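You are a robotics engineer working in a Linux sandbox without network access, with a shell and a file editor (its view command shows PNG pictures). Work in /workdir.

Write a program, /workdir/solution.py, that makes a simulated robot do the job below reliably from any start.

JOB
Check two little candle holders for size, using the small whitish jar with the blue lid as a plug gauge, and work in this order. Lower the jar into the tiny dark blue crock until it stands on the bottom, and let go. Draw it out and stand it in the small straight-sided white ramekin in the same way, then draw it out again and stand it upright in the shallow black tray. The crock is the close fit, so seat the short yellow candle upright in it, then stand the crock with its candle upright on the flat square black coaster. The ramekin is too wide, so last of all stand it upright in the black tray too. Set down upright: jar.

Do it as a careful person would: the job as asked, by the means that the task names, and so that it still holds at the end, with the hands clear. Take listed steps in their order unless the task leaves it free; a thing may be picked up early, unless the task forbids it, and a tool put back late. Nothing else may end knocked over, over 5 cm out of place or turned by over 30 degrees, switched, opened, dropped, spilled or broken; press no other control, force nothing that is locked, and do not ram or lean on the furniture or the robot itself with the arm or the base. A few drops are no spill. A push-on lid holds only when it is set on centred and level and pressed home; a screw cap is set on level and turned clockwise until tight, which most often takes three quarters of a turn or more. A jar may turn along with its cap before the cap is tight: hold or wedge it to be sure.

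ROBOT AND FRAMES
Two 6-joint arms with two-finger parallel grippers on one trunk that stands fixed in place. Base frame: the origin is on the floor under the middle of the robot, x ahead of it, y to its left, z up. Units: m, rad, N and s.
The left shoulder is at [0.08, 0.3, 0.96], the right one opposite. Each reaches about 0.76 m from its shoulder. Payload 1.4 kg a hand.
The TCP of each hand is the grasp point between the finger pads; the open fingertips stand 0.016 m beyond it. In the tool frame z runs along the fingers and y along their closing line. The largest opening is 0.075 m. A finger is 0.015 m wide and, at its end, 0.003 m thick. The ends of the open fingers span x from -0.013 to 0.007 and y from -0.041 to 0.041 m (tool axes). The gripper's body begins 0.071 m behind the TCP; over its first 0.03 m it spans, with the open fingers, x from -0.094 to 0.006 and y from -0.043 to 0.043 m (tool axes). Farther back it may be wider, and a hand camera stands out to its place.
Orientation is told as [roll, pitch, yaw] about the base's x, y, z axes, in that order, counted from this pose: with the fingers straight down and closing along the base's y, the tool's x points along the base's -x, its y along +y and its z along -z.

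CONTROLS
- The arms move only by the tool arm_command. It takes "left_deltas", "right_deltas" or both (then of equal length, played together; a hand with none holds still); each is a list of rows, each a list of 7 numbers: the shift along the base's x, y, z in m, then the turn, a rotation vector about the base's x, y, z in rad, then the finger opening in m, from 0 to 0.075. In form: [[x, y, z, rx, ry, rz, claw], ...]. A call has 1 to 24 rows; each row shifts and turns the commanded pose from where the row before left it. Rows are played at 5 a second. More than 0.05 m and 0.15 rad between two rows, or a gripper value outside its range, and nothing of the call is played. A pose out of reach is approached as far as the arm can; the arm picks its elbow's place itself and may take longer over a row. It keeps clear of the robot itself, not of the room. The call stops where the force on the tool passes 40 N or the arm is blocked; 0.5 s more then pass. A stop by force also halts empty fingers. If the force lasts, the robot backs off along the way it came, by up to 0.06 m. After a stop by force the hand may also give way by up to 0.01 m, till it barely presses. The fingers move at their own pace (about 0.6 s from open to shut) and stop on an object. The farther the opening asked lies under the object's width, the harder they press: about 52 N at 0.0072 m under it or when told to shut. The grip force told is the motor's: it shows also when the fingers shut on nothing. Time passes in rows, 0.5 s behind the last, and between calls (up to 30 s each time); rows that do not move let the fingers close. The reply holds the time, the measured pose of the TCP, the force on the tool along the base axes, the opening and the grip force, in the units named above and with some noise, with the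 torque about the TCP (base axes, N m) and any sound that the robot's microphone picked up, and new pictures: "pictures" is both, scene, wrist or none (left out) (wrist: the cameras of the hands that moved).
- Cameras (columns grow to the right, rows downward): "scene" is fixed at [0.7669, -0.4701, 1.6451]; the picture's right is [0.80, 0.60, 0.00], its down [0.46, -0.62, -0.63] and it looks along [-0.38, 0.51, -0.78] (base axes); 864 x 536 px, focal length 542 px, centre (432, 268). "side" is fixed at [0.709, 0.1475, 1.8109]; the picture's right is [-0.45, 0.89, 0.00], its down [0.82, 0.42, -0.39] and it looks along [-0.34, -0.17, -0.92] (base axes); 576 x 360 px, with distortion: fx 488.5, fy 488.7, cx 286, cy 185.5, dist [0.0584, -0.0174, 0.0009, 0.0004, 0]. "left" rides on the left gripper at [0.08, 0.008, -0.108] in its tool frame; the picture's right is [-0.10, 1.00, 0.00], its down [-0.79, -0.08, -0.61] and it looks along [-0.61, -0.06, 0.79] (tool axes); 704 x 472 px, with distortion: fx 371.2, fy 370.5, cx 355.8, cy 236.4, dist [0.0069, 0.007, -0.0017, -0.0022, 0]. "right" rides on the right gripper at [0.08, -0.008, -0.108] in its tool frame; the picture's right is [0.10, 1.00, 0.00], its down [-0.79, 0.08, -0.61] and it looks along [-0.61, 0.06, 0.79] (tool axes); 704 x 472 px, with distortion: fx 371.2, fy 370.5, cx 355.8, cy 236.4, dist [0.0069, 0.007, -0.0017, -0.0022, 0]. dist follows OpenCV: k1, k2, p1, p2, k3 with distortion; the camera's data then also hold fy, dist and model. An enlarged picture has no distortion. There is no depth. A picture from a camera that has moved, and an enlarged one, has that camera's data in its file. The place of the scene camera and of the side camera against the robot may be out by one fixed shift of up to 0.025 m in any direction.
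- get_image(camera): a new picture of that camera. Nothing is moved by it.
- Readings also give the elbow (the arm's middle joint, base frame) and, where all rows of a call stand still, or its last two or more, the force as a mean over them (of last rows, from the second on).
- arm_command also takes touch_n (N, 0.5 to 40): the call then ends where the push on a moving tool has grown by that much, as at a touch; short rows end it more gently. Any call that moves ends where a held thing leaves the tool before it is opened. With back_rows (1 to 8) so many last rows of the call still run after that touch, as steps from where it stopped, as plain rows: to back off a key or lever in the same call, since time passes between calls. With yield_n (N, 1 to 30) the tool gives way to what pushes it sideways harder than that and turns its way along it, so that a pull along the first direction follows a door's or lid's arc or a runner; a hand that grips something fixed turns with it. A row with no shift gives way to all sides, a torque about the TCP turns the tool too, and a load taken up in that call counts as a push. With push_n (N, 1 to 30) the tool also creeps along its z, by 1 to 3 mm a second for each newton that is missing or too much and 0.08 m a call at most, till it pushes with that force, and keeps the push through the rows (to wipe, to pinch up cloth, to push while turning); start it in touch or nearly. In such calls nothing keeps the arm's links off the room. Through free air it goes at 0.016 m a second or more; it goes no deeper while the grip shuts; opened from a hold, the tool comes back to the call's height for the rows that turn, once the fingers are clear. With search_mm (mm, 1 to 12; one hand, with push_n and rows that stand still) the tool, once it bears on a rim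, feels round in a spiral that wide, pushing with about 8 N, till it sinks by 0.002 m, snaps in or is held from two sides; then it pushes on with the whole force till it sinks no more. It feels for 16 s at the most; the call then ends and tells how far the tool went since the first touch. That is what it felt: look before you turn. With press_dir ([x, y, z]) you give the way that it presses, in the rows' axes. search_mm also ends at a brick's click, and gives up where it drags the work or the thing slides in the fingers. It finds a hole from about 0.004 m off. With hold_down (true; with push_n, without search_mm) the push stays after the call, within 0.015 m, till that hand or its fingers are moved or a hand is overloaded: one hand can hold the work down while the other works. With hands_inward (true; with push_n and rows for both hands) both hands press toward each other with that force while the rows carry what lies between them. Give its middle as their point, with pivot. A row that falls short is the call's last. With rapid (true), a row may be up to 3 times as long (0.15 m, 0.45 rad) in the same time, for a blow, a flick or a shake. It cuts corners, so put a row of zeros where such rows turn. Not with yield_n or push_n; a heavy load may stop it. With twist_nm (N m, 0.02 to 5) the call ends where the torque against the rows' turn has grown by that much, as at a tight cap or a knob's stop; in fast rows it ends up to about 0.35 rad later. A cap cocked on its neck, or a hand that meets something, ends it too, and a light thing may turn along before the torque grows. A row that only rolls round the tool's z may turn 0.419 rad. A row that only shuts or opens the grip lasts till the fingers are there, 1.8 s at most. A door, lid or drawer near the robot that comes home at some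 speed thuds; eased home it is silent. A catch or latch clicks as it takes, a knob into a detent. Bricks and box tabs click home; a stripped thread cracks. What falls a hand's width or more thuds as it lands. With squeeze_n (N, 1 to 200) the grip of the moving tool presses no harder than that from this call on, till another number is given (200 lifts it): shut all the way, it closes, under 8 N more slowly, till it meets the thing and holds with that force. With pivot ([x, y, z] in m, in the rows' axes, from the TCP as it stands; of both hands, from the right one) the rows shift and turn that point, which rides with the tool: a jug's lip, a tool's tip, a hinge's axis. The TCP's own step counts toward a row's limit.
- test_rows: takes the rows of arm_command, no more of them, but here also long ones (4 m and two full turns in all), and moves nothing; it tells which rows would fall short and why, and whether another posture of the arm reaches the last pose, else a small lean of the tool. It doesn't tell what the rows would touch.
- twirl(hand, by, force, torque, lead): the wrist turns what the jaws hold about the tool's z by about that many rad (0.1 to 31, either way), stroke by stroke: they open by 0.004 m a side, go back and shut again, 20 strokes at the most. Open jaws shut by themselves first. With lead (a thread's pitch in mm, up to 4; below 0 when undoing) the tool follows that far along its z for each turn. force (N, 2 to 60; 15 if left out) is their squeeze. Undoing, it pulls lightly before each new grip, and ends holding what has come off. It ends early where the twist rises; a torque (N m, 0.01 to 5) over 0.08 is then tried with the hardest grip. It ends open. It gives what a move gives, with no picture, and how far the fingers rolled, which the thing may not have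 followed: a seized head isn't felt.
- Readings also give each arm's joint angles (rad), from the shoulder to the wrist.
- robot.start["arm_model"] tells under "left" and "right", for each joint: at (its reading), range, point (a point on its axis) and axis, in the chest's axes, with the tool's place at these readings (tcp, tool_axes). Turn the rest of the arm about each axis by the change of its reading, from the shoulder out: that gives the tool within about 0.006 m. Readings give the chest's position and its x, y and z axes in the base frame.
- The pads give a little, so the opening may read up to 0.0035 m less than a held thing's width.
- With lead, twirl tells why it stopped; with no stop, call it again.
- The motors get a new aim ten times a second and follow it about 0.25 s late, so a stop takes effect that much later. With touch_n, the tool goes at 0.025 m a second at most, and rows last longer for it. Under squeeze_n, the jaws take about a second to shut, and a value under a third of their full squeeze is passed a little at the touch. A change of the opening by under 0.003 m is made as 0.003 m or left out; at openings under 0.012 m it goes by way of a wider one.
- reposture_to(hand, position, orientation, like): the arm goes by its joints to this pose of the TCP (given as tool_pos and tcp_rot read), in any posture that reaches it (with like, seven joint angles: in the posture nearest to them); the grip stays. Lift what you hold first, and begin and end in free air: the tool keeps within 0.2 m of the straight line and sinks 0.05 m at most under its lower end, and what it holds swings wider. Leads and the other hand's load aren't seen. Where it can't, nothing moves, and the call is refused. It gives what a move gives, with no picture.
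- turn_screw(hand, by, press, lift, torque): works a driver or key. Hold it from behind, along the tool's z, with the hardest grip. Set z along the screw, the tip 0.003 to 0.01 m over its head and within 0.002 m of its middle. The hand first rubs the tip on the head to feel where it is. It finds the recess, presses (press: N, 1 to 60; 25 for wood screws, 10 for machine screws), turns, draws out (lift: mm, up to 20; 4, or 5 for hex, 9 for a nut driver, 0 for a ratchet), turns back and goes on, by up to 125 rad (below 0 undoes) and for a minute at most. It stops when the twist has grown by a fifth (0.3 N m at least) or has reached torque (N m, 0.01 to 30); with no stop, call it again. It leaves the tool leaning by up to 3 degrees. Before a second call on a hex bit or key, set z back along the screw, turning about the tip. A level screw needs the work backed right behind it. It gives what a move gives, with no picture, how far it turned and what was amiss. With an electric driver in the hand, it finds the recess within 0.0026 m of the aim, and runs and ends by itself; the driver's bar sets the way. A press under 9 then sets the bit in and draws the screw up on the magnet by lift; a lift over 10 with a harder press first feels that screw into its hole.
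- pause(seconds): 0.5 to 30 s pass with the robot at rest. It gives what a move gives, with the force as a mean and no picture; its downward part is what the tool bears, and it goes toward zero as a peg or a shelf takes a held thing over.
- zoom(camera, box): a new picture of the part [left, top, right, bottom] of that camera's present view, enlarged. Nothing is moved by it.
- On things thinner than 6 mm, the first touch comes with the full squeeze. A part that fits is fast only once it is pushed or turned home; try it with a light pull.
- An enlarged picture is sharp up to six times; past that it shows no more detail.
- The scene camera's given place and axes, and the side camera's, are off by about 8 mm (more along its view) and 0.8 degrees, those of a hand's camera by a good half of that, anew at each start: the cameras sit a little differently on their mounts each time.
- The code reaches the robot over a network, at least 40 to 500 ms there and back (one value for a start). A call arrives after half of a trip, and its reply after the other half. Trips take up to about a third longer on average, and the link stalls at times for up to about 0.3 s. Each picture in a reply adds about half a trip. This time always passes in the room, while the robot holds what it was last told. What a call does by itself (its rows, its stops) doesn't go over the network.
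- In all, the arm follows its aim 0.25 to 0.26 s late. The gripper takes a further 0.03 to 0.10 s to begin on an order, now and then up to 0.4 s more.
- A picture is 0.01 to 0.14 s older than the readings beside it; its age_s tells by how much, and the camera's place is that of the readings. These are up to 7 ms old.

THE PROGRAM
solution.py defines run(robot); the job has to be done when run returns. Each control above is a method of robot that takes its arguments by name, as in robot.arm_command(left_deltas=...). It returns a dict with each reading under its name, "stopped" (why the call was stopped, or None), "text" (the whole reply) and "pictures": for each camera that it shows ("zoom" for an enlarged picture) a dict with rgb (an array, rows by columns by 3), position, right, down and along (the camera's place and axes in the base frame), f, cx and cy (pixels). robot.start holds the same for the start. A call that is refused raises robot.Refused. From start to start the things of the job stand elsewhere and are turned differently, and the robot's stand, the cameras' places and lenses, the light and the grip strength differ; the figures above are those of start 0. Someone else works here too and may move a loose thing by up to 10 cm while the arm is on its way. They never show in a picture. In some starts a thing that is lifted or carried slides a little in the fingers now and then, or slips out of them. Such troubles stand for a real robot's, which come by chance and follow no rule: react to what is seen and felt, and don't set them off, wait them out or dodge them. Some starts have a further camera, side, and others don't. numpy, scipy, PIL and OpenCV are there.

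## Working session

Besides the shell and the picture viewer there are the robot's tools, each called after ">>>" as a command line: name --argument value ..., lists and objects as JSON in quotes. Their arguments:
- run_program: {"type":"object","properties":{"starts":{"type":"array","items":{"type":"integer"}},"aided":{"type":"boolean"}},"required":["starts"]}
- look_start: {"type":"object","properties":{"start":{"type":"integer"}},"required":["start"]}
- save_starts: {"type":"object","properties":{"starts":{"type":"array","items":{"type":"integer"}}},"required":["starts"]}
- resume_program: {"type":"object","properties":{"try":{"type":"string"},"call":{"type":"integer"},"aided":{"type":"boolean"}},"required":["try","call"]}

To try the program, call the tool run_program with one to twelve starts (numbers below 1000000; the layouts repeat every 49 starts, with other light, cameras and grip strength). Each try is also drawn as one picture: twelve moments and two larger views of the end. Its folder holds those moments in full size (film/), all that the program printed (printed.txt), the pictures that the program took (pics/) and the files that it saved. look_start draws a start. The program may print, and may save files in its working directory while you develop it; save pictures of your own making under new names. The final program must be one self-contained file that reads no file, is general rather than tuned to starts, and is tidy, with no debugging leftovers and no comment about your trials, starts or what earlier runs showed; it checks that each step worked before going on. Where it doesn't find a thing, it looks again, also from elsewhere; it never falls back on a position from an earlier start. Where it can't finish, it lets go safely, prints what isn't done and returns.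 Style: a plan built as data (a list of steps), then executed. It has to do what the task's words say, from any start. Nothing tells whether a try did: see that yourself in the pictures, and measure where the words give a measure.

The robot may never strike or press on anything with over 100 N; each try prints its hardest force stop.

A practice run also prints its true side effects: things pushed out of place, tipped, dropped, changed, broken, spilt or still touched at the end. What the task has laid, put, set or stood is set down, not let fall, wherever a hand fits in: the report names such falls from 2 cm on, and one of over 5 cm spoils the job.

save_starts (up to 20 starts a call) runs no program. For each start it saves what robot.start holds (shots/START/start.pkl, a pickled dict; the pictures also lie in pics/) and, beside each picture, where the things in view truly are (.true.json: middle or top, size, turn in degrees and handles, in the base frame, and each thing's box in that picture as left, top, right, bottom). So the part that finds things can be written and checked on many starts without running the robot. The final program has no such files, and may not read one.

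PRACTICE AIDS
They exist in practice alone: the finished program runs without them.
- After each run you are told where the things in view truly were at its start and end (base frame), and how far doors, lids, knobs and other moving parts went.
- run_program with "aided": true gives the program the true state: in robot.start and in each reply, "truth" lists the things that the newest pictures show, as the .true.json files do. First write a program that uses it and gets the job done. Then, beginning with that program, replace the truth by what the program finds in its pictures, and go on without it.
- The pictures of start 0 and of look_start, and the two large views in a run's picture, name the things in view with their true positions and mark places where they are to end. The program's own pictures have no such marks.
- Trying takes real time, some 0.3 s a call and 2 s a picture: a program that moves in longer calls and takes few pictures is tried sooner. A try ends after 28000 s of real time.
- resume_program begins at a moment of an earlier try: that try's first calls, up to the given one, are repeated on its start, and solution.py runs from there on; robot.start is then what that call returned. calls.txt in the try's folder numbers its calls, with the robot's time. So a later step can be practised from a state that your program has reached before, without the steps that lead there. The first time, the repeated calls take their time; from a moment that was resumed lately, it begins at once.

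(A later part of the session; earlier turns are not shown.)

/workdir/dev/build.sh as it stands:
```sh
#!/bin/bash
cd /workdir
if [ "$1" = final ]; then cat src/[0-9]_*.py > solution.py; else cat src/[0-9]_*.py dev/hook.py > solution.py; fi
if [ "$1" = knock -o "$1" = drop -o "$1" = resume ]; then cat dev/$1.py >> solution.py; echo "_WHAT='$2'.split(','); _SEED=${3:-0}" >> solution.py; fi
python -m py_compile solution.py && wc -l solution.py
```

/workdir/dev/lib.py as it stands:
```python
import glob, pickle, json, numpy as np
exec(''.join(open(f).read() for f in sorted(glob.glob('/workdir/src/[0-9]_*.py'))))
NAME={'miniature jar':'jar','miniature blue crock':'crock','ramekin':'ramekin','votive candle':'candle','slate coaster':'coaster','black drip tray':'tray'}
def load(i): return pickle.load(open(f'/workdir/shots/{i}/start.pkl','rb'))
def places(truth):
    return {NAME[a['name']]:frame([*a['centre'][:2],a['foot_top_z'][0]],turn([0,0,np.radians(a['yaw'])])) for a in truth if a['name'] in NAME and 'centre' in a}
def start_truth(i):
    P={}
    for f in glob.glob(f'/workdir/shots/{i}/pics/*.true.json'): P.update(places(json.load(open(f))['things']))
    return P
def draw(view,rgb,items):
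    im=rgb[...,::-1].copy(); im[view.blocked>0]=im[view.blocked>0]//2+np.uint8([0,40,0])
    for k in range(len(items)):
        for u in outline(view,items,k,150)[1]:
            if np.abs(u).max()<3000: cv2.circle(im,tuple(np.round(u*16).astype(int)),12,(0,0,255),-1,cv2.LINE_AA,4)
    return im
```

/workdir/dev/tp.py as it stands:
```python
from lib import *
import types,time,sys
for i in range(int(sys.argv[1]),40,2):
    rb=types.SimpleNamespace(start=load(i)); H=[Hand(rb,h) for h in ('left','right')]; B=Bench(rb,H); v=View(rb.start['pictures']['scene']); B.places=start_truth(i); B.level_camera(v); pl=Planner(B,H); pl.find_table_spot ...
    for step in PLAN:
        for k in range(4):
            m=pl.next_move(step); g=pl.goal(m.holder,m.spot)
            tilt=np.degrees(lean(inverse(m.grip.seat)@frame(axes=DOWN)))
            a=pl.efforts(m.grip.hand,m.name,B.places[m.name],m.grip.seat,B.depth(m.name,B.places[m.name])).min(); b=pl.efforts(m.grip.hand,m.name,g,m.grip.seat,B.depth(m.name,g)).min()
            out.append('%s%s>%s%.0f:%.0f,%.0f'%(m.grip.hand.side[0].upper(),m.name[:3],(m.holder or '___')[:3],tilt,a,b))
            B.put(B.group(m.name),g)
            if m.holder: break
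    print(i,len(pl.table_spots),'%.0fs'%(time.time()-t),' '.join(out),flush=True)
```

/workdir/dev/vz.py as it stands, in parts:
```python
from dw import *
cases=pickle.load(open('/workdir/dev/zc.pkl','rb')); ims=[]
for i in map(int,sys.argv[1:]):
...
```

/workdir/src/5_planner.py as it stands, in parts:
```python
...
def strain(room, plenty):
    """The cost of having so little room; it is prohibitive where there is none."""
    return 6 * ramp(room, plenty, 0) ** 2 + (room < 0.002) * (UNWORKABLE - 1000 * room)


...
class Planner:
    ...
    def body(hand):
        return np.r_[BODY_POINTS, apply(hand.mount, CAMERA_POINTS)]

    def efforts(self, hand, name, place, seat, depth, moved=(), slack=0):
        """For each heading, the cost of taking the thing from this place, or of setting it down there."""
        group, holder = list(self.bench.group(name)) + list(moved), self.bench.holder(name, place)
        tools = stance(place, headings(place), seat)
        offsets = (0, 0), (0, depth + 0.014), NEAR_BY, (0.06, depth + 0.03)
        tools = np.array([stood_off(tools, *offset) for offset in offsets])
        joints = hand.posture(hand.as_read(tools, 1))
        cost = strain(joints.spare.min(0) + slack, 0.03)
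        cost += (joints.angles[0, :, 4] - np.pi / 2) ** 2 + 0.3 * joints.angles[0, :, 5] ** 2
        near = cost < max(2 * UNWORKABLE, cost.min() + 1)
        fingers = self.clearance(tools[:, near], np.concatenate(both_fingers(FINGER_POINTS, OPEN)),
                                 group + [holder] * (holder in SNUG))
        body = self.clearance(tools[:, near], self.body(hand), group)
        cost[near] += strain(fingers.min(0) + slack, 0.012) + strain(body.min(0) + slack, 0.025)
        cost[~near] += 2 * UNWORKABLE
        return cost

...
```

```bash
cd /workdir/dev && (OMP_NUM_THREADS=1 timeout 280 python tp.py 0 > /tmp/a0.txt & OMP_NUM_THREADS=1 timeout 280 python tp.py 1 > /tmp/a1.txt; wait) ; python - <<'EOF'
import sys
sys.path.insert(0,'/workdir/dev'); from ed import *
sub(P,"strain(body.min(0) + slack, 0.025)","strain(body.min(0) + slack - 0.003, 0.022)")
EOF
(OMP_NUM_THREADS=1 timeout 280 python tp.py 0 > /tmp/b0.txt & OMP_NUM_THREADS=1 timeout 280 python tp.py 1 > /tmp/b1.txt; wait); wc -l /tmp/[ab][01].txt; diff <(cat /tmp/a0.txt /tmp/a1.txt | cut -d' ' -f1,2,4-) <(cat /tmp/b0.txt /tmp/b1.txt | cut -d' ' -f1,2,4-)
```

```text
  20 /tmp/a0.txt
  20 /tmp/a1.txt
  20 /tmp/b0.txt
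  20 /tmp/b1.txt
  80 total
3c3
< 4 112 Rjar>cro65:0,0 Rjar>ram65:0,2 Ljar>tra55:1,0 Rcan>cro60:0,0 Rcro>coa55:0,0 Lram>tra50:1,0
---
> 4 112 Rjar>cro65:0,0 Rjar>ram65:0,2 Ljar>tra55:1,0 Rcan>cro60:1,0 Rcro>coa55:0,0 Lram>tra50:1,0
5c5
< 8 137 Rjar>cro60:0,1 Lram>___45:0,0 Rjar>ram60:1,0 Ljar>tra45:0,0 Rcan>cro60:0,0 Rcro>coa55:0,0 Lram>tra40:0,0
---
> 8 137 Rjar>cro60:0,1 Lram>___45:0,0 Rjar>ram60:1,0 Ljar>tra45:0,0 Rcan>cro60:1,0 Rcro>coa55:0,0 Lram>tra40:0,0
18c18
< 34 112 Rcro>___65:6,1 Rjar>cro50:0,0 Ljar>ram50:0,0 Ljar>tra50:0,0 Rcan>cro40:0,0 Rcro>coa35:0,0 Lram>tra45:0,0
---
> 34 112 Rcro>___65:6,2 Rjar>cro50:0,0 Ljar>ram50:0,0 Ljar>tra50:0,0 Rcan>cro40:0,0 Rcro>coa35:0,0 Lram>tra45:0,0
20c20
< 38 74 Rjar>cro65:0,1 Rjar>ram65:1,0 Ljar>tra50:0,0 Rcan>cro60:1,3 Rcro>coa60:1,0 Lram>tra45:0,0
---
> 38 74 Rjar>cro65:0,1 Rjar>ram65:1,0 Ljar>tra50:0,0 Rcan>cro60:1,3 Rcro>coa60:2,0 Lram>tra45:0,0
30c30
< 19 121 Rcro>___65:4,1 Ljar>cro40:0,0 Ljar>ram55:0,0 Ljar>tra55:0,0 Lcan>cro40:0,0 Rcro>coa35:0,0 Lram>tra45:0,0
---
> 19 121 Rcro>___65:5,2 Ljar>cro40:0,0 Ljar>ram55:0,0 Ljar>tra55:0,0 Lcan>cro40:0,0 Rcro>coa35:0,0 Lram>tra45:0,0
33c33
< 25 125 Rcro>___65:5,3 Ljar>cro45:0,0 Ljar>ram55:0,1 Ljar>tra55:0,0 Lcan>cro35:0,0 Rcro>coa40:0,0 Lram>tra50:0,0
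---
> 25 125 Rcro>___63:5,0 Ljar>cro45:0,0 Ljar>ram55:0,1 Ljar>tra55:0,0 Lcan>cro35:0,0 Rcro>coa40:0,0 Lram>tra50:0,0
35c35
< 29 85 Ljar>cro60:0,0 Ljar>ram60:0,0 Ljar>tra50:0,0 Lcan>cro60:0,0 Rcro>coa60:1,0 Lram>tra45:0,0
---
> 29 85 Ljar>cro60:0,0 Ljar>ram60:0,0 Ljar>tra50:0,0 Lcan>cro55:0,1 Rcro>coa60:2,0 Lram>tra45:0,0
```

```bash
cd /workdir && rm -rf dev/src_v10 && cp -r src dev/src_v10 && dev/build.sh
```

```text
1811 solution.py
```

>>> run_program --starts '[111,112,113,114,115,116,117,118,119,120,121,122]' --aided true

```text
start 111: the program ran to its end; ended at 405 s after 283 calls; force stops 0; side effects: none; picture: runs/039_start111/film.png
truly, at the start (base frame, m): miniature jar middle [0.532, 0.08, 0.917], turned -146.0 degrees; blue pot top [0.618, 0.061, 0.886], turned 178.0 degrees; ramekin top [0.625, 0.158, 0.888], turned -83.0 degrees; black drip tray middle [0.611, 0.418, 0.892], turned -87.0 degrees; votive candle middle [0.567, -0.023, 0.905], turned -47.0 degrees; miniature blue crock middle [0.618, 0.061, 0.908], turned 178.0 degrees; slate coaster middle [0.704, -0.094, 0.884], turned -23.0 degrees; ramekin middle [0.625, 0.158, 0.897], turned -83.0 degrees; canning table middle drawer middle [0.656, 0.5, 0.743], slid to 0.0 (shut 0.0, open 0.36); canning table right drawer middle [0.656, -0.093, 0.743], slid to 0.0 (shut 0.0, open 0.36); juice glass middle [0.81, -0.2, 0.925], turned -90.0 degrees
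truly, at the end (base frame, m): miniature jar middle [0.604, 0.486, 0.921], turned -104.0 degrees; blue pot top [0.703, -0.094, 0.894], turned 169.0 degrees; ramekin top [0.606, 0.373, 0.892], turned -63.0 degrees; black drip tray middle [0.611, 0.418, 0.892], turned -87.0 degrees; votive candle middle [0.703, -0.095, 0.919], turned -46.0 degrees; miniature blue crock middle [0.703, -0.094, 0.916], turned 169.0 degrees; slate coaster middle [0.704, -0.094, 0.884], turned -23.0 degrees; ramekin middle [0.606, 0.373, 0.901], turned -63.0 degrees
truly, parts that move: canning table middle drawer slides from 0 (shut) to 360 (open) mm: 0 at the start, 0 to 0 on the way, 0 at the end; canning table right drawer slides from 0 (shut) to 360 (open) mm: 0 at the start, 0 to 0 on the way, 0 at the end; citrus press lever turns from 0 (shut) to 85 (open) degrees: 0 at the start, 0 to 0 on the way, 0 at the end
Setback: the crock is not where it should be.

start 112: the program ran to its end; ended at 420 s after 258 calls; force stops 0; side effects: none; picture: runs/039_start112/film.png
truly, at the start (base frame, m): miniature jar middle [0.486, 0.002, 0.917], turned -94.0 degrees; blue pot top [0.646, -0.087, 0.886], turned -49.0 degrees; ramekin top [0.582, 0.104, 0.888], turned 176.0 degrees; black drip tray middle [0.553, 0.308, 0.892], turned 77.0 degrees; votive candle middle [0.616, 0.024, 0.905], turned 112.0 degrees; miniature blue crock middle [0.646, -0.087, 0.908], turned -49.0 degrees; slate coaster middle [0.577, -0.242, 0.884], turned 65.0 degrees; ramekin middle [0.582, 0.104, 0.897], turned 176.0 degrees; canning table middle drawer middle [0.656, 0.45, 0.743], slid to 0.0 (shut 0.0, open 0.36); canning table right drawer middle [0.656, -0.143, 0.743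], slid to 0.0 (shut 0.0, open 0.36); juice glass middle [0.81, -0.25, 0.925], turned -90.0 degrees; half-frozen pork cube middle [0.787, 0.503, 0.898], turned 150.0 degrees; half-frozen pork cube middle [0.81, 0.464, 0.898], turned -90.0 degrees
truly, at the end (base frame, m): miniature jar middle [0.555, 0.24, 0.921], turned -83.0 degrees; blue pot top [0.582, -0.241, 0.894], turned -64.0 degrees; ramekin top [0.577, 0.351, 0.892], turned -160.0 degrees; black drip tray middle [0.553, 0.308, 0.892], turned 76.0 degrees; votive candle middle [0.582, -0.24, 0.919], turned 78.0 degrees; miniature blue crock middle [0.582, -0.241, 0.916], turned -64.0 degrees; slate coaster middle [0.577, -0.242, 0.884], turned 65.0 degrees; ramekin middle [0.577, 0.351, 0.901], turned -160.0 degrees
truly, parts that move: canning table middle drawer slides from 0 (shut) to 360 (open) mm: 0 at the start, 0 to 0 on the way, 0 at the end; canning table right drawer slides from 0 (shut) to 360 (open) mm: 0 at the start, 0 to 0 on the way, 0 at the end; citrus press lever turns from 0 (shut) to 85 (open) degrees: 0 at the start, 0 to 0 on the way, 0 at the end

start 113: the program ran to its end; ended at 385 s after 265 calls; force stops 0; side effects: none; picture: runs/039_start113/film.png
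truly, at the start (base frame, m): miniature jar middle [0.427, 0.183, 0.917], turned -75.0 degrees; blue pot top [0.584, -0.081, 0.886], turned -4.0 degrees; ramekin top [0.498, 0.07, 0.888], turned 36.0 degrees; black drip tray middle [0.477, 0.352, 0.892], turned 108.0 degrees; votive candle middle [0.498, -0.148, 0.905], turned -137.0 degrees; miniature blue crock middle [0.584, -0.081, 0.908], turned -4.0 degrees; slate coaster middle [0.519, -0.256, 0.884], turned 39.0 degrees; ramekin middle [0.498, 0.07, 0.897], turned 36.0 degrees; canning table middle drawer middle [0.606, 0.45, 0.743], slid to 0.0 (shut 0.0, open 0.36); canning table right drawer middle [0.606, -0.143, 0.743], slid to 0.0 (shut 0.0, open 0.36)
truly, at the end (base frame, m): miniature jar middle [0.467, 0.396, 0.921], turned -45.0 degrees; blue pot top [0.522, -0.257, 0.894], turned -24.0 degrees; ramekin top [0.479, 0.306, 0.892], turned 76.0 degrees; black drip tray middle [0.477, 0.352, 0.892], turned 108.0 degrees; votive candle middle [0.523, -0.257, 0.919], turned -157.0 degrees; miniature blue crock middle [0.522, -0.257, 0.916], turned -24.0 degrees; slate coaster middle [0.519, -0.256, 0.884], turned 39.0 degrees; ramekin middle [0.479, 0.306, 0.901], turned 76.0 degrees
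truly, parts that move: canning table middle drawer slides from 0 (shut) to 360 (open) mm: 0 at the start, 0 to 0 on the way, 0 at the end; canning table right drawer slides from 0 (shut) to 360 (open) mm: 0 at the start, 0 to 0 on the way, 0 at the end; citrus press lever turns from 0 (shut) to 85 (open) degrees: 0 at the start, 0 to 0 on the way, 0 at the end

start 114: the program ran to its end; ended at 439 s after 273 calls; force stops 0; side effects: none; picture: runs/039_start114/film.png
truly, at the start (base frame, m): miniature jar middle [0.419, -0.09, 0.917], turned -81.0 degrees; blue pot top [0.54, -0.128, 0.886], turned -60.0 degrees; ramekin top [0.59, 0.044, 0.888], turned 30.0 degrees; black drip tray middle [0.53, 0.248, 0.892], turned -45.0 degrees; votive candle middle [0.431, -0.237, 0.905], turned -55.0 degrees; miniature blue crock middle [0.54, -0.128, 0.908], turned -60.0 degrees; slate coaster middle [0.576, -0.252, 0.884], turned -120.0 degrees; ramekin middle [0.59, 0.044, 0.897], turned 30.0 degrees; canning table middle drawer middle [0.606, 0.4, 0.743], slid to 0.0 (shut 0.0, open 0.36); canning table right drawer middle [0.606, -0.193, 0.743], slid to 0.0 (shut 0.0, open 0.36)
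truly, at the end (base frame, m): miniature jar middle [0.576, 0.202, 0.921], turned -72.0 degrees; blue pot top [0.578, -0.254, 0.894], turned -70.0 degrees; ramekin top [0.503, 0.281, 0.892], turned 49.0 degrees; black drip tray middle [0.53, 0.248, 0.892], turned -45.0 degrees; votive candle middle [0.579, -0.254, 0.919], turned -57.0 degrees; miniature blue crock middle [0.578, -0.254, 0.916], turned -70.0 degrees; slate coaster middle [0.576, -0.252, 0.884], turned -120.0 degrees; ramekin middle [0.503, 0.281, 0.901], turned 49.0 degrees
truly, parts that move: canning table middle drawer slides from 0 (shut) to 360 (open) mm: 0 at the start, 0 to 0 on the way, 0 at the end; canning table right drawer slides from 0 (shut) to 360 (open) mm: 0 at the start, 0 to 0 on the way, 0 at the end; tortilla press lever turns from 0 (shut) to 100 (open) degrees: -0 at the start, -0 to -0 on the way, -0 at the end

start 115: the program ran to its end; ended at 418 s after 265 calls; force stops 0; side effects: none; picture: runs/039_start115/film.png
truly, at the start (base frame, m): miniature jar middle [0.435, 0.091, 0.917], turned 177.0 degrees; blue pot top [0.668, -0.124, 0.886], turned 168.0 degrees; ramekin top [0.594, -0.013, 0.888], turned 13.0 degrees; black drip tray middle [0.537, 0.234, 0.892], turned -23.0 degrees; votive candle middle [0.477, -0.164, 0.905], turned 2.0 degrees; miniature blue crock middle [0.668, -0.124, 0.908], turned 168.0 degrees; slate coaster middle [0.582, -0.314, 0.884], turned 71.0 degrees; ramekin middle [0.594, -0.013, 0.897], turned 13.0 degrees; canning table middle drawer middle [0.606, 0.4, 0.743], slid to 0.0 (shut 0.0, open 0.36); canning table right drawer middle [0.606, -0.193, 0.743], slid to 0.0 (shut 0.0, open 0.36)
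truly, at the end (base frame, m): miniature jar middle [0.586, 0.202, 0.921], turned -174.0 degrees; blue pot top [0.589, -0.314, 0.894], turned 132.0 degrees; ramekin top [0.506, 0.25, 0.892], turned 34.0 degrees; black drip tray middle [0.537, 0.234, 0.892], turned -23.0 degrees; votive candle middle [0.589, -0.314, 0.919], turned -39.0 degrees; miniature blue crock middle [0.589, -0.314, 0.916], turned 132.0 degrees; slate coaster middle [0.582, -0.314, 0.884], turned 71.0 degrees; ramekin middle [0.506, 0.25, 0.901], turned 34.0 degrees
truly, parts that move: canning table middle drawer slides from 0 (shut) to 360 (open) mm: 0 at the start, 0 to 0 on the way, 0 at the end; canning table right drawer slides from 0 (shut) to 360 (open) mm: 0 at the start, 0 to 0 on the way, 0 at the end; citrus press lever turns from 0 (shut) to 85 (open) degrees: 0 at the start, 0 to 0 on the way, 0 at the end; tortilla press lever turns from 0 (shut) to 100 (open) degrees: -0 at the start, -0 to -0 on the way, -0 at the end

start 116: the program ran to its end; ended at 2810 s after 788 calls; force stops 0; side effects: none; picture: runs/039_start116/film.png
truly, at the start (base frame, m): miniature jar middle [0.499, 0.127, 0.917], turned -61.0 degrees; blue pot top [0.47, -0.033, 0.886], turned 172.0 degrees; ramekin top [0.612, 0.092, 0.888], turned -109.0 degrees; black drip tray middle [0.499, 0.362, 0.892], turned 179.0 degrees; votive candle middle [0.432, -0.153, 0.905], turned 109.0 degrees; miniature blue crock middle [0.47, -0.033, 0.908], turned 172.0 degrees; slate coaster middle [0.63, -0.14, 0.884], turned 2.0 degrees; ramekin middle [0.612, 0.092, 0.897], turned -109.0 degrees; canning table middle drawer middle [0.606, 0.45, 0.743], slid to 0.0 (shut 0.0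, open 0.36); canning table right drawer middle [0.606, -0.143, 0.743], slid to 0.0 (shut 0.0, open 0.36)
truly, at the end (base frame, m): miniature jar middle [0.522, 0.026, 0.929], turned -61.0 degrees; blue pot top [0.471, -0.037, 0.886], turned -178.0 degrees; ramekin top [0.519, 0.037, 0.888], turned -119.0 degrees; black drip tray middle [0.499, 0.362, 0.892], turned 179.0 degrees; votive candle middle [0.432, -0.153, 0.905], turned 109.0 degrees; miniature blue crock middle [0.471, -0.037, 0.908], turned -178.0 degrees; slate coaster middle [0.63, -0.14, 0.884], turned 2.0 degrees; ramekin middle [0.519, 0.037, 0.897], turned -119.0 degrees
truly, parts that move: canning table middle drawer slides from 0 (shut) to 360 (open) mm: 0 at the start, 0 to 0 on the way, 0 at the end; canning table right drawer slides from 0 (shut) to 360 (open) mm: 0 at the start, 0 to 0 on the way, 0 at the end; tortilla press lever turns from 0 (shut) to 100 (open) degrees: -0 at the start, -0 to -0 on the way, -0 at the end
Setback: the jar has slipped out of the fingers.
Setback: no hand can move the jar.
Setback: no hand can move the jar.
Setback: no hand can move the jar.
Setback: no hand can move the jar.
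Setback: no hand can move the jar.
Setback: no hand can move the jar.
Setback: the jar is not where it should be.
Setback: the jar is not where it should be.
Setback: the fingers did not close on the jar.
Setback: the jar is not where it should be.
Setback: the jar is not where it should be.
Setback: the fingers did not close on the jar.
Not done: standing the jar in or on the tray.
Not done: standing the candle in or on the crock.
Not done: standing the crock in or on the coaster.
Not done: standing the ramekin in or on the tray.

start 117: the program ran to its end; ended at 579 s after 310 calls; force stops 0; side effects: none; picture: runs/039_start117/film.png
truly, at the start (base frame, m): miniature jar middle [0.58, 0.073, 0.917], turned -130.0 degrees; blue pot top [0.738, -0.064, 0.886], turned 81.0 degrees; ramekin top [0.66, 0.12, 0.888], turned 90.0 degrees; black drip tray middle [0.598, 0.334, 0.892], turned 62.0 degrees; votive candle middle [0.561, -0.015, 0.905], turned -137.0 degrees; miniature blue crock middle [0.738, -0.064, 0.908], turned 81.0 degrees; slate coaster middle [0.522, -0.261, 0.884], turned 123.0 degrees; ramekin middle [0.66, 0.12, 0.897], turned 90.0 degrees; canning table middle drawer middle [0.656, 0.45, 0.743], slid to 0.0 (shut 0.0, open 0.36); canning table right drawer middle [0.656, -0.143, 0.743], slid to 0.0 (shut 0.0, open 0.36); juice glass middle [0.81, -0.25, 0.925], turned -90.0 degrees; half-frozen pork cube middle [0.787, 0.503, 0.898], turned 150.0 degrees; half-frozen pork cube middle [0.81, 0.464, 0.898], turned -90.0 degrees
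truly, at the end (base frame, m): miniature jar middle [0.613, 0.381, 0.921], turned -103.0 degrees; blue pot top [0.528, -0.261, 0.894], turned 59.0 degrees; ramekin top [0.594, 0.29, 0.892], turned 104.0 degrees; black drip tray middle [0.598, 0.334, 0.892], turned 62.0 degrees; votive candle middle [0.528, -0.262, 0.919], turned -168.0 degrees; miniature blue crock middle [0.528, -0.261, 0.916], turned 59.0 degrees; slate coaster middle [0.522, -0.261, 0.884], turned 123.0 degrees; ramekin middle [0.594, 0.29, 0.901], turned 104.0 degrees
truly, parts that move: canning table middle drawer slides from 0 (shut) to 360 (open) mm: 0 at the start, 0 to 0 on the way, 0 at the end; canning table right drawer slides from 0 (shut) to 360 (open) mm: 0 at the start, 0 to 0 on the way, 0 at the end; citrus press lever turns from 0 (shut) to 85 (open) degrees: 0 at the start, 0 to 0 on the way, 0 at the end
Setback: the jar has slipped out of the fingers.

start 118: the program ran to its end; ended at 531 s after 282 calls; force stops 0; side effects: none; picture: runs/039_start118/film.png
truly, at the start (base frame, m): miniature jar middle [0.486, 0.033, 0.917], turned 48.0 degrees; blue pot top [0.625, -0.052, 0.886], turned 122.0 degrees; ramekin top [0.634, 0.063, 0.888], turned -6.0 degrees; black drip tray middle [0.535, 0.278, 0.892], turned 118.0 degrees; votive candle middle [0.651, -0.13, 0.905], turned 97.0 degrees; miniature blue crock middle [0.625, -0.052, 0.908], turned 122.0 degrees; slate coaster middle [0.609, -0.306, 0.884], turned 50.0 degrees; ramekin middle [0.634, 0.063, 0.897], turned -6.0 degrees; canning table right drawer middle [0.656, -0.193, 0.743], slid to 0.0 (shut 0.0, open 0.36); canning table middle drawer middle [0.656, 0.4, 0.743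], slid to 0.0 (shut 0.0, open 0.36); juice glass middle [0.81, -0.3, 0.925], turned -90.0 degrees
truly, at the end (base frame, m): miniature jar middle [0.563, 0.213, 0.921], turned 60.0 degrees; blue pot top [0.614, -0.307, 0.894], turned 101.0 degrees; ramekin top [0.507, 0.313, 0.892], turned 18.0 degrees; black drip tray middle [0.535, 0.278, 0.892], turned 118.0 degrees; votive candle middle [0.615, -0.306, 0.919], turned 73.0 degrees; miniature blue crock middle [0.614, -0.307, 0.916], turned 101.0 degrees; slate coaster middle [0.609, -0.306, 0.884], turned 50.0 degrees; ramekin middle [0.507, 0.313, 0.901], turned 18.0 degrees
truly, parts that move: canning table right drawer slides from 0 (shut) to 360 (open) mm: 0 at the start, 0 to 0 on the way, 0 at the end; canning table middle drawer slides from 0 (shut) to 360 (open) mm: 0 at the start, 0 to 0 on the way, 0 at the end; citrus press lever turns from 0 (shut) to 85 (open) degrees: 0 at the start, 0 to 0 on the way, 0 at the end

start 119: the program ran to its end; ended at 391 s after 286 calls; force stops 0; side effects: none; picture: runs/039_start119/film.png
truly, at the start (base frame, m): miniature jar middle [0.439, -0.036, 0.917], turned -120.0 degrees; blue pot top [0.598, -0.167, 0.886], turned -114.0 degrees; ramekin top [0.575, 0.07, 0.888], turned -1.0 degrees; black drip tray middle [0.442, 0.203, 0.892], turned 92.0 degrees; votive candle middle [0.47, 0.035, 0.905], turned 45.0 degrees; miniature blue crock middle [0.598, -0.167, 0.908], turned -114.0 degrees; slate coaster middle [0.54, -0.36, 0.884], turned -27.0 degrees; ramekin middle [0.575, 0.07, 0.897], turned -1.0 degrees; canning table middle drawer middle [0.556, 0.4, 0.743], slid to 0.0 (shut 0.0, open 0.36); canning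 table right drawer middle [0.556, -0.193, 0.743], slid to 0.0 (shut 0.0, open 0.36); juice glass middle [0.71, -0.3, 0.925], turned -90.0 degrees; half-frozen pork cube middle [0.71, 0.414, 0.898], turned -90.0 degrees; pork dish middle [0.71, 0.44, 0.895], turned -90.0 degrees
truly, at the end (base frame, m): miniature jar middle [0.437, 0.247, 0.921], turned -111.0 degrees; blue pot top [0.546, -0.36, 0.894], turned -129.0 degrees; ramekin top [0.434, 0.158, 0.892], turned 12.0 degrees; black drip tray middle [0.442, 0.203, 0.892], turned 92.0 degrees; votive candle middle [0.547, -0.36, 0.919], turned -3.0 degrees; miniature blue crock middle [0.546, -0.36, 0.916], turned -129.0 degrees; slate coaster middle [0.54, -0.36, 0.884], turned -27.0 degrees; ramekin middle [0.434, 0.158, 0.901], turned 12.0 degrees
truly, parts that move: canning table middle drawer slides from 0 (shut) to 360 (open) mm: 0 at the start, 0 to 0 on the way, 0 at the end; canning table right drawer slides from 0 (shut) to 360 (open) mm: 0 at the start, 0 to 0 on the way, 0 at the end; citrus press lever turns from 0 (shut) to 85 (open) degrees: 0 at the start, 0 to 0 on the way, 0 at the end; tortilla press lever turns from 0 (shut) to 100 (open) degrees: -0 at the start, -0 to -0 on the way, -0 at the end

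start 120: the program ran to its end; ended at 411 s after 289 calls; force stops 0; side effects: none; picture: runs/039_start120/film.png
truly, at the start (base frame, m): miniature jar middle [0.426, -0.078, 0.917], turned 63.0 degrees; blue pot top [0.582, -0.152, 0.886], turned -179.0 degrees; ramekin top [0.617, -0.033, 0.888], turned 2.0 degrees; black drip tray middle [0.516, 0.298, 0.892], turned -93.0 degrees; votive candle middle [0.51, -0.018, 0.905], turned -43.0 degrees; miniature blue crock middle [0.582, -0.152, 0.908], turned -179.0 degrees; slate coaster middle [0.535, -0.33, 0.884], turned 68.0 degrees; ramekin middle [0.617, -0.033, 0.897], turned 2.0 degrees; canning table middle drawer middle [0.606, 0.4, 0.743], slid to 0.0 (shut 0.0, open 0.36); canning table right drawer middle [0.606, -0.193, 0.743], slid to 0.0 (shut 0.0, open 0.36)
truly, at the end (base frame, m): miniature jar middle [0.514, 0.363, 0.921], turned 103.0 degrees; blue pot top [0.539, -0.331, 0.894], turned 163.0 degrees; ramekin top [0.51, 0.255, 0.892], turned 18.0 degrees; black drip tray middle [0.516, 0.298, 0.892], turned -93.0 degrees; votive candle middle [0.539, -0.331, 0.919], turned -84.0 degrees; miniature blue crock middle [0.539, -0.331, 0.916], turned 163.0 degrees; slate coaster middle [0.535, -0.33, 0.884], turned 68.0 degrees; ramekin middle [0.51, 0.255, 0.901], turned 18.0 degrees
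truly, parts that move: canning table middle drawer slides from 0 (shut) to 360 (open) mm: 0 at the start, 0 to 0 on the way, 0 at the end; canning table right drawer slides from 0 (shut) to 360 (open) mm: 0 at the start, 0 to 0 on the way, 0 at the end; citrus press lever turns from 0 (shut) to 85 (open) degrees: 0 at the start, 0 to 0 on the way, 0 at the end; tortilla press lever turns from 0 (shut) to 100 (open) degrees: -0 at the start, -0 to -0 on the way, -0 at the end

start 121: the program ran to its end; ended at 391 s after 295 calls; force stops 0; side effects: none; picture: runs/039_start121/film.png
truly, at the start (base frame, m): miniature jar middle [0.443, 0.148, 0.917], turned -146.0 degrees; blue pot top [0.584, 0.064, 0.886], turned -34.0 degrees; ramekin top [0.537, 0.164, 0.888], turned 148.0 degrees; black drip tray middle [0.557, 0.385, 0.892], turned 60.0 degrees; votive candle middle [0.49, 0.026, 0.905], turned 78.0 degrees; miniature blue crock middle [0.584, 0.064, 0.908], turned -34.0 degrees; slate coaster middle [0.6, -0.091, 0.884], turned -180.0 degrees; ramekin middle [0.537, 0.164, 0.897], turned 148.0 degrees; canning table middle drawer middle [0.606, 0.5, 0.743], slid to 0.0 (shut 0.0, open 0.36); canning table right drawer middle [0.606, -0.093, 0.743], slid to 0.0 (shut 0.0, open 0.36)
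truly, at the end (base frame, m): miniature jar middle [0.591, 0.428, 0.921], turned -115.0 degrees; blue pot top [0.607, -0.088, 0.894], turned -43.0 degrees; ramekin top [0.545, 0.34, 0.892], turned 168.0 degrees; black drip tray middle [0.557, 0.385, 0.892], turned 60.0 degrees; votive candle middle [0.608, -0.088, 0.919], turned 79.0 degrees; miniature blue crock middle [0.607, -0.088, 0.916], turned -43.0 degrees; slate coaster middle [0.6, -0.091, 0.884], turned -180.0 degrees; ramekin middle [0.545, 0.34, 0.901], turned 168.0 degrees
truly, parts that move: canning table middle drawer slides from 0 (shut) to 360 (open) mm: 0 at the start, 0 to 0 on the way, 0 at the end; canning table right drawer slides from 0 (shut) to 360 (open) mm: 0 at the start, 0 to 0 on the way, 0 at the end; citrus press lever turns from 0 (shut) to 85 (open) degrees: 0 at the start, 0 to 0 on the way, 0 at the end

start 122: the program ran to its end; ended at 419 s after 286 calls; force stops 0; side effects: none; picture: runs/039_start122/film.png
truly, at the start (base frame, m): miniature jar middle [0.546, 0.029, 0.917], turned 173.0 degrees; blue pot top [0.629, -0.066, 0.886], turned 156.0 degrees; ramekin top [0.595, 0.123, 0.888], turned -28.0 degrees; black drip tray middle [0.509, 0.336, 0.892], turned -49.0 degrees; votive candle middle [0.5, -0.196, 0.905], turned -49.0 degrees; miniature blue crock middle [0.629, -0.066, 0.908], turned 156.0 degrees; slate coaster middle [0.637, -0.18, 0.884], turned 11.0 degrees; ramekin middle [0.595, 0.123, 0.897], turned -28.0 degrees; canning table middle drawer middle [0.606, 0.45, 0.743], slid to 0.0 (shut 0.0, open 0.36); canning table right drawer middle [0.606, -0.143, 0.743], slid to 0.0 (shut 0.0, open 0.36)
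truly, at the end (base frame, m): miniature jar middle [0.552, 0.302, 0.921], turned -155.0 degrees; blue pot top [0.637, -0.18, 0.894], turned 146.0 degrees; ramekin top [0.492, 0.379, 0.892], turned 2.0 degrees; black drip tray middle [0.509, 0.336, 0.892], turned -49.0 degrees; votive candle middle [0.638, -0.179, 0.919], turned -56.0 degrees; miniature blue crock middle [0.637, -0.18, 0.916], turned 146.0 degrees; slate coaster middle [0.637, -0.18, 0.884], turned 10.0 degrees; ramekin middle [0.492, 0.379, 0.901], turned 2.0 degrees
truly, parts that move: canning table middle drawer slides from 0 (shut) to 360 (open) mm: 0 at the start, 0 to 0 on the way, 0 at the end; canning table right drawer slides from 0 (shut) to 360 (open) mm: 0 at the start, 0 to 0 on the way, 0 at the end; citrus press lever turns from 0 (shut) to 85 (open) degrees: 0 at the start, 0 to 0 on the way, 0 at the end; tortilla press lever turns from 0 (shut) to 100 (open) degrees: -0 at the start, -0 to -0 on the way, -0 at the end
```

```bash
cd /workdir; grep -h FINAL runs/039_*/dbg.txt; grep -v '^  c' runs/039_start116/dbg.txt | cut -c1-210 | awk '/MOVE .* jar > ramekin/{p=1} p' | grep -v '^W' | cut -c1-170 | head -120
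```

```text
FINAL jar/tra[-68 -3 29] t0 ram/tra[45 -7 9] t0 can/cro[-0 1 3] t0 cro/coa[-1 -0 32] t0
FINAL jar/tra[-65 -18 29] t0 ram/tra[48 -13 9] t0 can/cro[-1 0 3] t0 cro/coa[3 -4 32] t0
FINAL jar/tra[45 -4 29] t0 ram/tra[-44 12 9] t0 can/cro[1 0 3] t0 cro/coa[2 -3 32] t0
FINAL jar/tra[65 -0 29] t0 ram/tra[-42 4 9] t0 can/cro[0 1 3] t0 cro/coa[1 3 32] t0
FINAL jar/tra[58 -10 29] t0 ram/tra[-35 3 9] t0 can/cro[0 0 3] t0 cro/coa[2 -7 32] t0
FINAL jar/tra[-29 336 37] t36 ram/tra[-26 325 5] t0 can/cro[43 115 -3] t0 cro/coa[-155 108 24] t0
FINAL jar/tra[49 9 29] t0 ram/tra[-41 -17 9] t0 can/cro[-1 -1 3] t0 cro/coa[-3 -5 32] t0
FINAL jar/tra[-71 6 29] t0 ram/tra[44 8 9] t0 can/cro[1 -1 3] t0 cro/coa[2 -4 32] t0
FINAL jar/tra[44 3 29] t0 ram/tra[-45 10 9] t0 can/cro[-1 1 3] t0 cro/coa[5 3 32] t0
FINAL jar/tra[-65 -5 29] t0 ram/tra[43 -4 9] t0 can/cro[0 0 3] t0 cro/coa[1 -4 32] t0
FINAL jar/tra[54 -8 29] t0 ram/tra[-45 -12 9] t0 can/cro[1 1 3] t0 cro/coa[-7 -3 32] t0
FINAL jar/tra[54 10 29] t0 ram/tra[-44 15 9] t0 can/cro[-0 -1 3] t0 cro/coa[0 0 32] t0
MOVE left jar > ramekin [0 0 0] tilt 45 effort 0.6 
L10 c60 l jar: ram 0.93/0.7 cro 0.89/0.8 can 0.91/1.0 coa 0.98/0.4 jar 0.87/0.7 | jump[-0.8 -0.4 0.9][0.1 0.0 0.0] 0.5s 
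L11 c65 l jar: ram 0.88/0.5 cro 0.91/0.8 can 0.88/1.0 coa 0.95/0.4 jar 0.87/0.7 | jump[-0.4 -0.1 1.3][0.1 0.0 0.1] 0.4s 
L12 c68 l jar: ram 0.86/0.3 cro 0.88/0.8 can 0.83/1.0 coa 0.95/0.4 jar 0.84/0.6 | jump[0.1 -0.2 0.2][0.1 0.0 0.1] 0.6s 
L13 c85 l ramekin: jar 0.86/0.9 ram 0.94/0.5 coa 0.96/1.0 | jump[-0.5 -1.8 0.4][-0.1 0.2 0.0] slip[0.4 -0.2 -1.1] lean0.7 rel[-33.7 4.0 92.8] true[-34 4 95] 0.5s 
L14 c91 l ramekin: jar 0.93/0.9 ram 0.88/0.6 coa 0.97/0.7 | jump[0.4 0.9 0.1][0.1 0.1 0.2] slip[-0.1 0.1 0.2] lean1.0 rel[-13.1 6.9 67.7] true[-13 7 70] 0.4s 
L15 c97 l ramekin: jar 0.89/0.9 ram 0.92/0.5 coa 0.97/0.6 | jump[-0.5 -0.3 -0.1][0.2 0.0 0.1] slip[0.1 -0.0 -0.1] lean0.1 rel[0.7 1.0 60.1] true[1 1 62] 0.5s 
L16 c100 l ramekin: jar 0.93/0.7 ram 0.95/0.7 coa 0.97/0.7 | jump[-0.0 0.1 0.5][0.0 -0.1 0.1] slip[0.4 0.0 -0.4] lean0.7 rel[-0.7 0.8 44.9] true[0 0 46] 0.5s 
L17 c106 l jar: ram 0.96/0.7 coa 0.96/1.0 jar 0.83/0.8 | jump[-0.0 -0.6 1.0][-0.0 -0.1 0.2] z8.4 lean1.0 0.4s 
MOVE left jar > tray [45 12 0] tilt 45 effort 0.4 
L18 c109 l jar: ram 0.94/0.8 coa 0.96/1.0 jar 0.88/0.8 | jump[-0.7 -0.2 0.8][0.0 -0.1 0.2] 0.3s 
L19 c112 l jar: ram 0.89/0.8 coa 0.98/0.8 jar 0.83/0.8 | jump[-0.5 -1.0 0.3][0.0 0.1 0.1] 0.5s 
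L20 c115 l jar: ram 0.85/0.8 coa 0.98/0.6 jar 0.82/0.7 | jump[0.2 -0.5 0.7][0.0 -0.2 0.1] 0.5s 
  TEXT time_s: 183.8 | left_tool_pos: [0.6151, 0.094, 0.9915] | left_tcp_rot: [-0.082, -0.789, -0.257] | left_ft_force: [-9.7, 3.4, -4.3] | left_moment: [-0.03, -0.07, 0.
SETBACK c128 the jar has slipped out of the fingers
HUNT c136 jar 0.40 [630 75 920] [-0.07 -0.16 0.98] true [614 80 929] 34
HUNT c142 jar 0.41 [629 78 921] [-0.03 -0.21 0.98] true [614 80 929] 34
HUNT c148 jar 0.50 [628 81 921] [-0.02 -0.26 0.97] true [614 80 929] 34
HUNT c154 jar 0.41 [629 77 920] [-0.06 -0.19 0.98] true [614 80 929] 34
HUNT c157 jar 0.34 [484 -15 924] [0.00 0.00 1.00] true [614 80 929] 34
HUNT c159 jar 0.00 true [614 80 929] 34
HUNT c163 jar 0.00 true [614 80 929] 34
HUNT c166 jar 0.42 [629 77 920] [-0.06 -0.20 0.98] true [614 80 929] 34
MOVE right jar > None [525 -100 880] tilt -50 effort 174.8 
HUNT c170 jar 0.43 [629 78 920] [-0.03 -0.21 0.98] true [614 80 929] 34
L21 c171 r None: ram 0.79/1.0 cro 0.95/1.0 can 0.00/0.0 tra 0.89/0.6 coa 0.92/1.0 jar 0.00/1.0 | jump[6.8 13.4 5.1][1.3 -2.5 -0.7] 2.1s 
MOVE left ramekin > None [525 50 880] tilt 40 effort 0.5 
HUNT c178 jar 0.28 [783 67 917] [-0.00 0.00 1.00] true [614 80 929] 34
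L22 c179 l ramekin: ram 0.80/1.0 coa 0.97/1.0 jar 0.11/0.7 | jump[2.3 3.2 1.8][0.6 -0.5 -0.0] 0.4s 
L23 c182 l ramekin: ram 0.69/1.0 coa 0.98/0.9 jar 0.23/0.6 | jump[-0.1 0.1 0.3][0.1 0.0 -0.0] 0.3s 
L24 c186 l ramekin: ram 0.63/0.8 coa 0.98/0.7 jar 0.47/0.1 | jump[-0.2 0.1 -0.1][-0.1 -0.0 -0.0] 0.3s 
HUNT c200 jar 0.27 [782 66 917] [0.00 -0.00 1.00] true [495 48 955] 35
L25 c201 l None: ram 0.69/0.8 cro 0.90/0.8 can 0.89/0.4 coa 0.94/0.1 jar 0.18/0.2 | jump[-1.0 0.8 -1.2][0.4 0.1 0.3] slip[-0.1 -0.2 0.1] lean0.5 1.2s 
L26 c204 l None: ram 0.70/0.8 cro 0.90/0.8 coa 0.97/0.1 jar 0.54/0.3 | jump[0.2 -0.2 0.8][0.0 -0.1 0.2] slip[0.0 0.0 -0.0] lean0.1 1.0s 
L27 c207 l None: ram 0.68/0.8 cro 0.89/0.8 coa 1.00/0.2 jar 0.00/0.3 | jump[-0.5 -1.5 0.1][0.0 -0.1 -0.1] slip[0.0 0.0 0.0] lean0.5 1.0s 
L28 c215 l ramekin: cro 0.87/0.7 can 0.80/0.6 coa 0.76/0.6 jar 0.00/0.8 ram 0.80/1.0 | jump[-0.8 -1.5 1.1][-0.1 -0.1 -0.2] z-0.2 lean0.1 0.4s 
MOVE right jar > None [550 -125 880] tilt -50 effort 171.5 
SETBACK c215 no hand can move the jar
HUNT c221 jar 0.47 [536 22 920] [0.05 -0.18 0.98] true [522 26 929] 36
HUNT c227 jar 0.48 [536 22 920] [0.05 -0.18 0.98] true [522 26 929] 36
HUNT c233 jar 0.44 [536 21 920] [0.04 -0.16 0.99] true [522 26 929] 36
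HUNT c238 jar 0.36 [470 47 921] [-0.02 -0.57 0.82] true [522 26 929] 36
HUNT c241 jar 0.48 [535 25 921] [0.06 -0.22 0.97] true [522 26 929] 36
HUNT c244 jar 0.45 [536 23 920] [0.05 -0.19 0.98] true [522 26 929] 36
HUNT c248 jar 0.00 true [522 26 929] 36
HUNT c251 jar 0.29 [781 66 918] [0.04 0.04 1.00] true [522 26 929] 36
HUNT c254 jar 0.45 [536 22 920] [0.04 -0.17 0.98] true [522 26 929] 36
MOVE right jar > None [550 -125 880] tilt -50 effort 172.4 
SETBACK c256 no hand can move the jar
HUNT c260 jar 0.45 [536 22 920] [0.05 -0.18 0.98] true [522 26 929] 36
HUNT c266 jar 0.47 [536 22 920] [0.05 -0.18 0.98] true [522 26 929] 36
HUNT c272 jar 0.45 [536 22 920] [0.04 -0.17 0.98] true [522 26 929] 36
HUNT c278 jar 0.27 [782 67 917] [0.00 -0.00 1.00] true [522 26 929] 36
HUNT c281 jar 0.43 [535 23 920] [0.05 -0.20 0.98] true [522 26 929] 36
HUNT c284 jar 0.41 [536 23 919] [0.03 -0.12 0.99] true [522 26 929] 36
HUNT c288 jar 0.00 true [522 26 929] 36
HUNT c291 jar 0.43 [536 22 920] [0.04 -0.18 0.98] true [522 26 929] 36
HUNT c294 jar 0.46 [535 24 921] [0.06 -0.22 0.97] true [522 26 929] 36
MOVE right jar > None [525 -100 880] tilt -50 effort 171.1 
HUNT c300 jar 0.27 [782 67 917] [0.00 -0.01 1.00] true [522 26 929] 36
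L29 c301 l None: cro 0.94/0.5 tra 0.81/0.3 coa 0.75/1.0 jar 0.21/0.5 ram 0.81/1.0 | jump[7.1 9.3 2.7][2.9 -1.5 -2.2] 1.8s 
MOVE right jar > None [525 -100 880] tilt -50 effort 170.3 
HUNT c309 jar 0.45 [536 22 920] [0.04 -0.17 0.98] true [522 26 929] 36
L30 c310 r None: cro 0.94/1.0 tra 0.60/0.8 coa 1.00/0.6 jar 0.28/0.8 ram 0.73/0.9 | jump[6.0 12.7 4.7][1.8 -2.4 -0.5] 2.1s 
MOVE right jar > None [550 -125 880] tilt -50 effort 171.5 
SETBACK c310 no hand can move the jar
HUNT c316 jar 0.45 [536 22 920] [0.04 -0.17 0.98] true [522 26 929] 36
HUNT c322 jar 0.41 [535 23 919] [0.01 -0.09 1.00] true [522 26 929] 36
HUNT c328 jar 0.48 [535 24 921] [0.06 -0.22 0.97] true [522 26 929] 36
HUNT c333 jar 0.00 true [522 26 929] 36
HUNT c336 jar 0.21 [719 56 917] [-0.00 -0.00 1.00] true [522 26 929] 36
HUNT c339 jar 0.40 [536 19 919] [0.04 -0.12 0.99] true [522 26 929] 36
HUNT c343 jar 0.00 true [522 26 929] 36
HUNT c346 jar 0.45 [536 22 920] [0.05 -0.18 0.98] true [522 26 929] 36
HUNT c349 jar 0.37 [537 18 919] [0.04 -0.09 1.00] true [522 26 929] 36
MOVE right jar > None [550 -125 880] tilt -50 effort 172.1 
SETBACK c351 no hand can move the jar
HUNT c355 jar 0.45 [536 22 920] [0.05 -0.18 0.98] true [522 26 929] 36
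HUNT c361 jar 0.47 [536 22 920] [0.05 -0.18 0.98] true [522 26 929] 36
HUNT c367 jar 0.47 [535 24 920] [0.06 -0.21 0.98] true [522 26 929] 36
HUNT c372 jar 0.00 true [522 26 929] 36
HUNT c375 jar 0.44 [536 22 920] [0.04 -0.17 0.98] true [522 26 929] 36
HUNT c378 jar 0.47 [536 21 920] [0.04 -0.17 0.98] true [522 26 929] 36
HUNT c382 jar 0.00 true [522 26 929] 36
HUNT c385 jar 0.47 [535 23 920] [0.05 -0.19 0.98] true [522 26 929] 36
HUNT c388 jar 0.47 [536 22 920] [0.04 -0.18 0.98] true [522 26 929] 36
MOVE right jar > None [525 -100 880] tilt -50 effort 174.2 
SETBACK c390 no hand can move the jar
HUNT c394 jar 0.45 [536 22 920] [0.05 -0.18 0.98] true [522 26 929] 36
HUNT c400 jar 0.46 [536 23 920] [0.05 -0.19 0.98] true [522 26 929] 36
HUNT c406 jar 0.45 [536 23 920] [0.05 -0.19 0.98] true [522 26 929] 36
HUNT c411 jar 0.21 [714 64 918] [-0.07 0.02 1.00] true [522 26 929] 36
HUNT c414 jar 0.46 [535 23 920] [0.05 -0.19 0.98] true [522 26 929] 36
HUNT c417 jar 0.47 [536 22 920] [0.04 -0.18 0.98] true [522 26 929] 36
HUNT c421 jar 0.00 true [522 26 929] 36
HUNT c424 jar 0.44 [536 21 920] [0.04 -0.16 0.99] true [522 26 929] 36
HUNT c427 jar 0.47 [536 22 920] [0.05 -0.18 0.98] true [522 26 929] 36
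MOVE right jar > None [525 -100 880] tilt -50 effort 169.3 
HUNT c433 jar 0.27 [782 67 917] [0.00 -0.01 1.00] true [522 26 929] 36
L31 c434 l None: tra 0.86/0.4 coa 0.17/0.6 jar 0.00/1.0 ram 0.82/0.8 | jump[6.8 7.9 3.5][3.1 -0.9 -2.0] 1.4s 
MOVE right jar > None [525 -100 880] tilt -50 effort 173.3 
HUNT c441 jar 0.47 [536 22 920] [0.04 -0.17 0.98] true [522 26 929] 36
L32 c442 r None: cro 0.90/0.8 can 0.99/0.1 coa 0.94/1.0 jar 0.00/0.6 ram 0.62/0.5 | jump[9.6 10.4 5.4][0.7 -3.0 -0.6] 1.9s 
MOVE right jar > None [550 -125 880] tilt -50 effort 173.3 
SETBACK c442 no hand can move the jar
HUNT c447 jar 0.47 [536 22 920] [0.04 -0.17 0.98] true [522 26 929] 36
HUNT c453 jar 0.47 [535 24 921] [0.06 -0.22 0.97] true [522 26 929] 36
HUNT c459 jar 0.47 [536 22 920] [0.05 -0.18 0.98] true [522 26 929] 36
HUNT c464 jar 0.01 [891 533 917] [0.00 -0.00 1.00] true [522 26 929] 36
HUNT c467 jar 0.33 [484 -16 924] [-0.00 0.00 1.00] true [522 26 929] 36
MOVE left jar > tray [45 12 0] tilt 35 effort 1.2 
HUNT c470 jar 0.31 [490 -85 901] [0.26 0.96 0.00] true [522 26 929] 36
SETBACK c471 the jar is not where it should be
L33 c471 l jar: cro 0.83/0.5 can 0.93/1.0 coa 0.99/0.7 jar 0.27/1.0 ram 0.77/1.0 | jump[-0.3 -0.8 0.7][-0.1 0.0 0.0] z6.4 lean0.0 0.6s FAIL the jar is not where it should
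HUNT c477 jar 0.36 [535 -41 902] [-0.99 -0.13 0.02] true [522 26 929] 36
HUNT c483 jar 0.47 [536 21 920] [0.04 -0.16 0.99] true [522 26 929] 36
HUNT c488 jar 0.38 [537 17 925] [-0.00 -0.00 1.00] true [522 26 929] 36
HUNT c492 jar 0.00 true [522 26 929] 36
HUNT c495 jar 0.47 [536 21 920] [0.04 -0.16 0.99] true [522 26 929] 36
HUNT c498 jar 0.44 [536 21 920] [0.04 -0.17 0.98] true [522 26 929] 36
```

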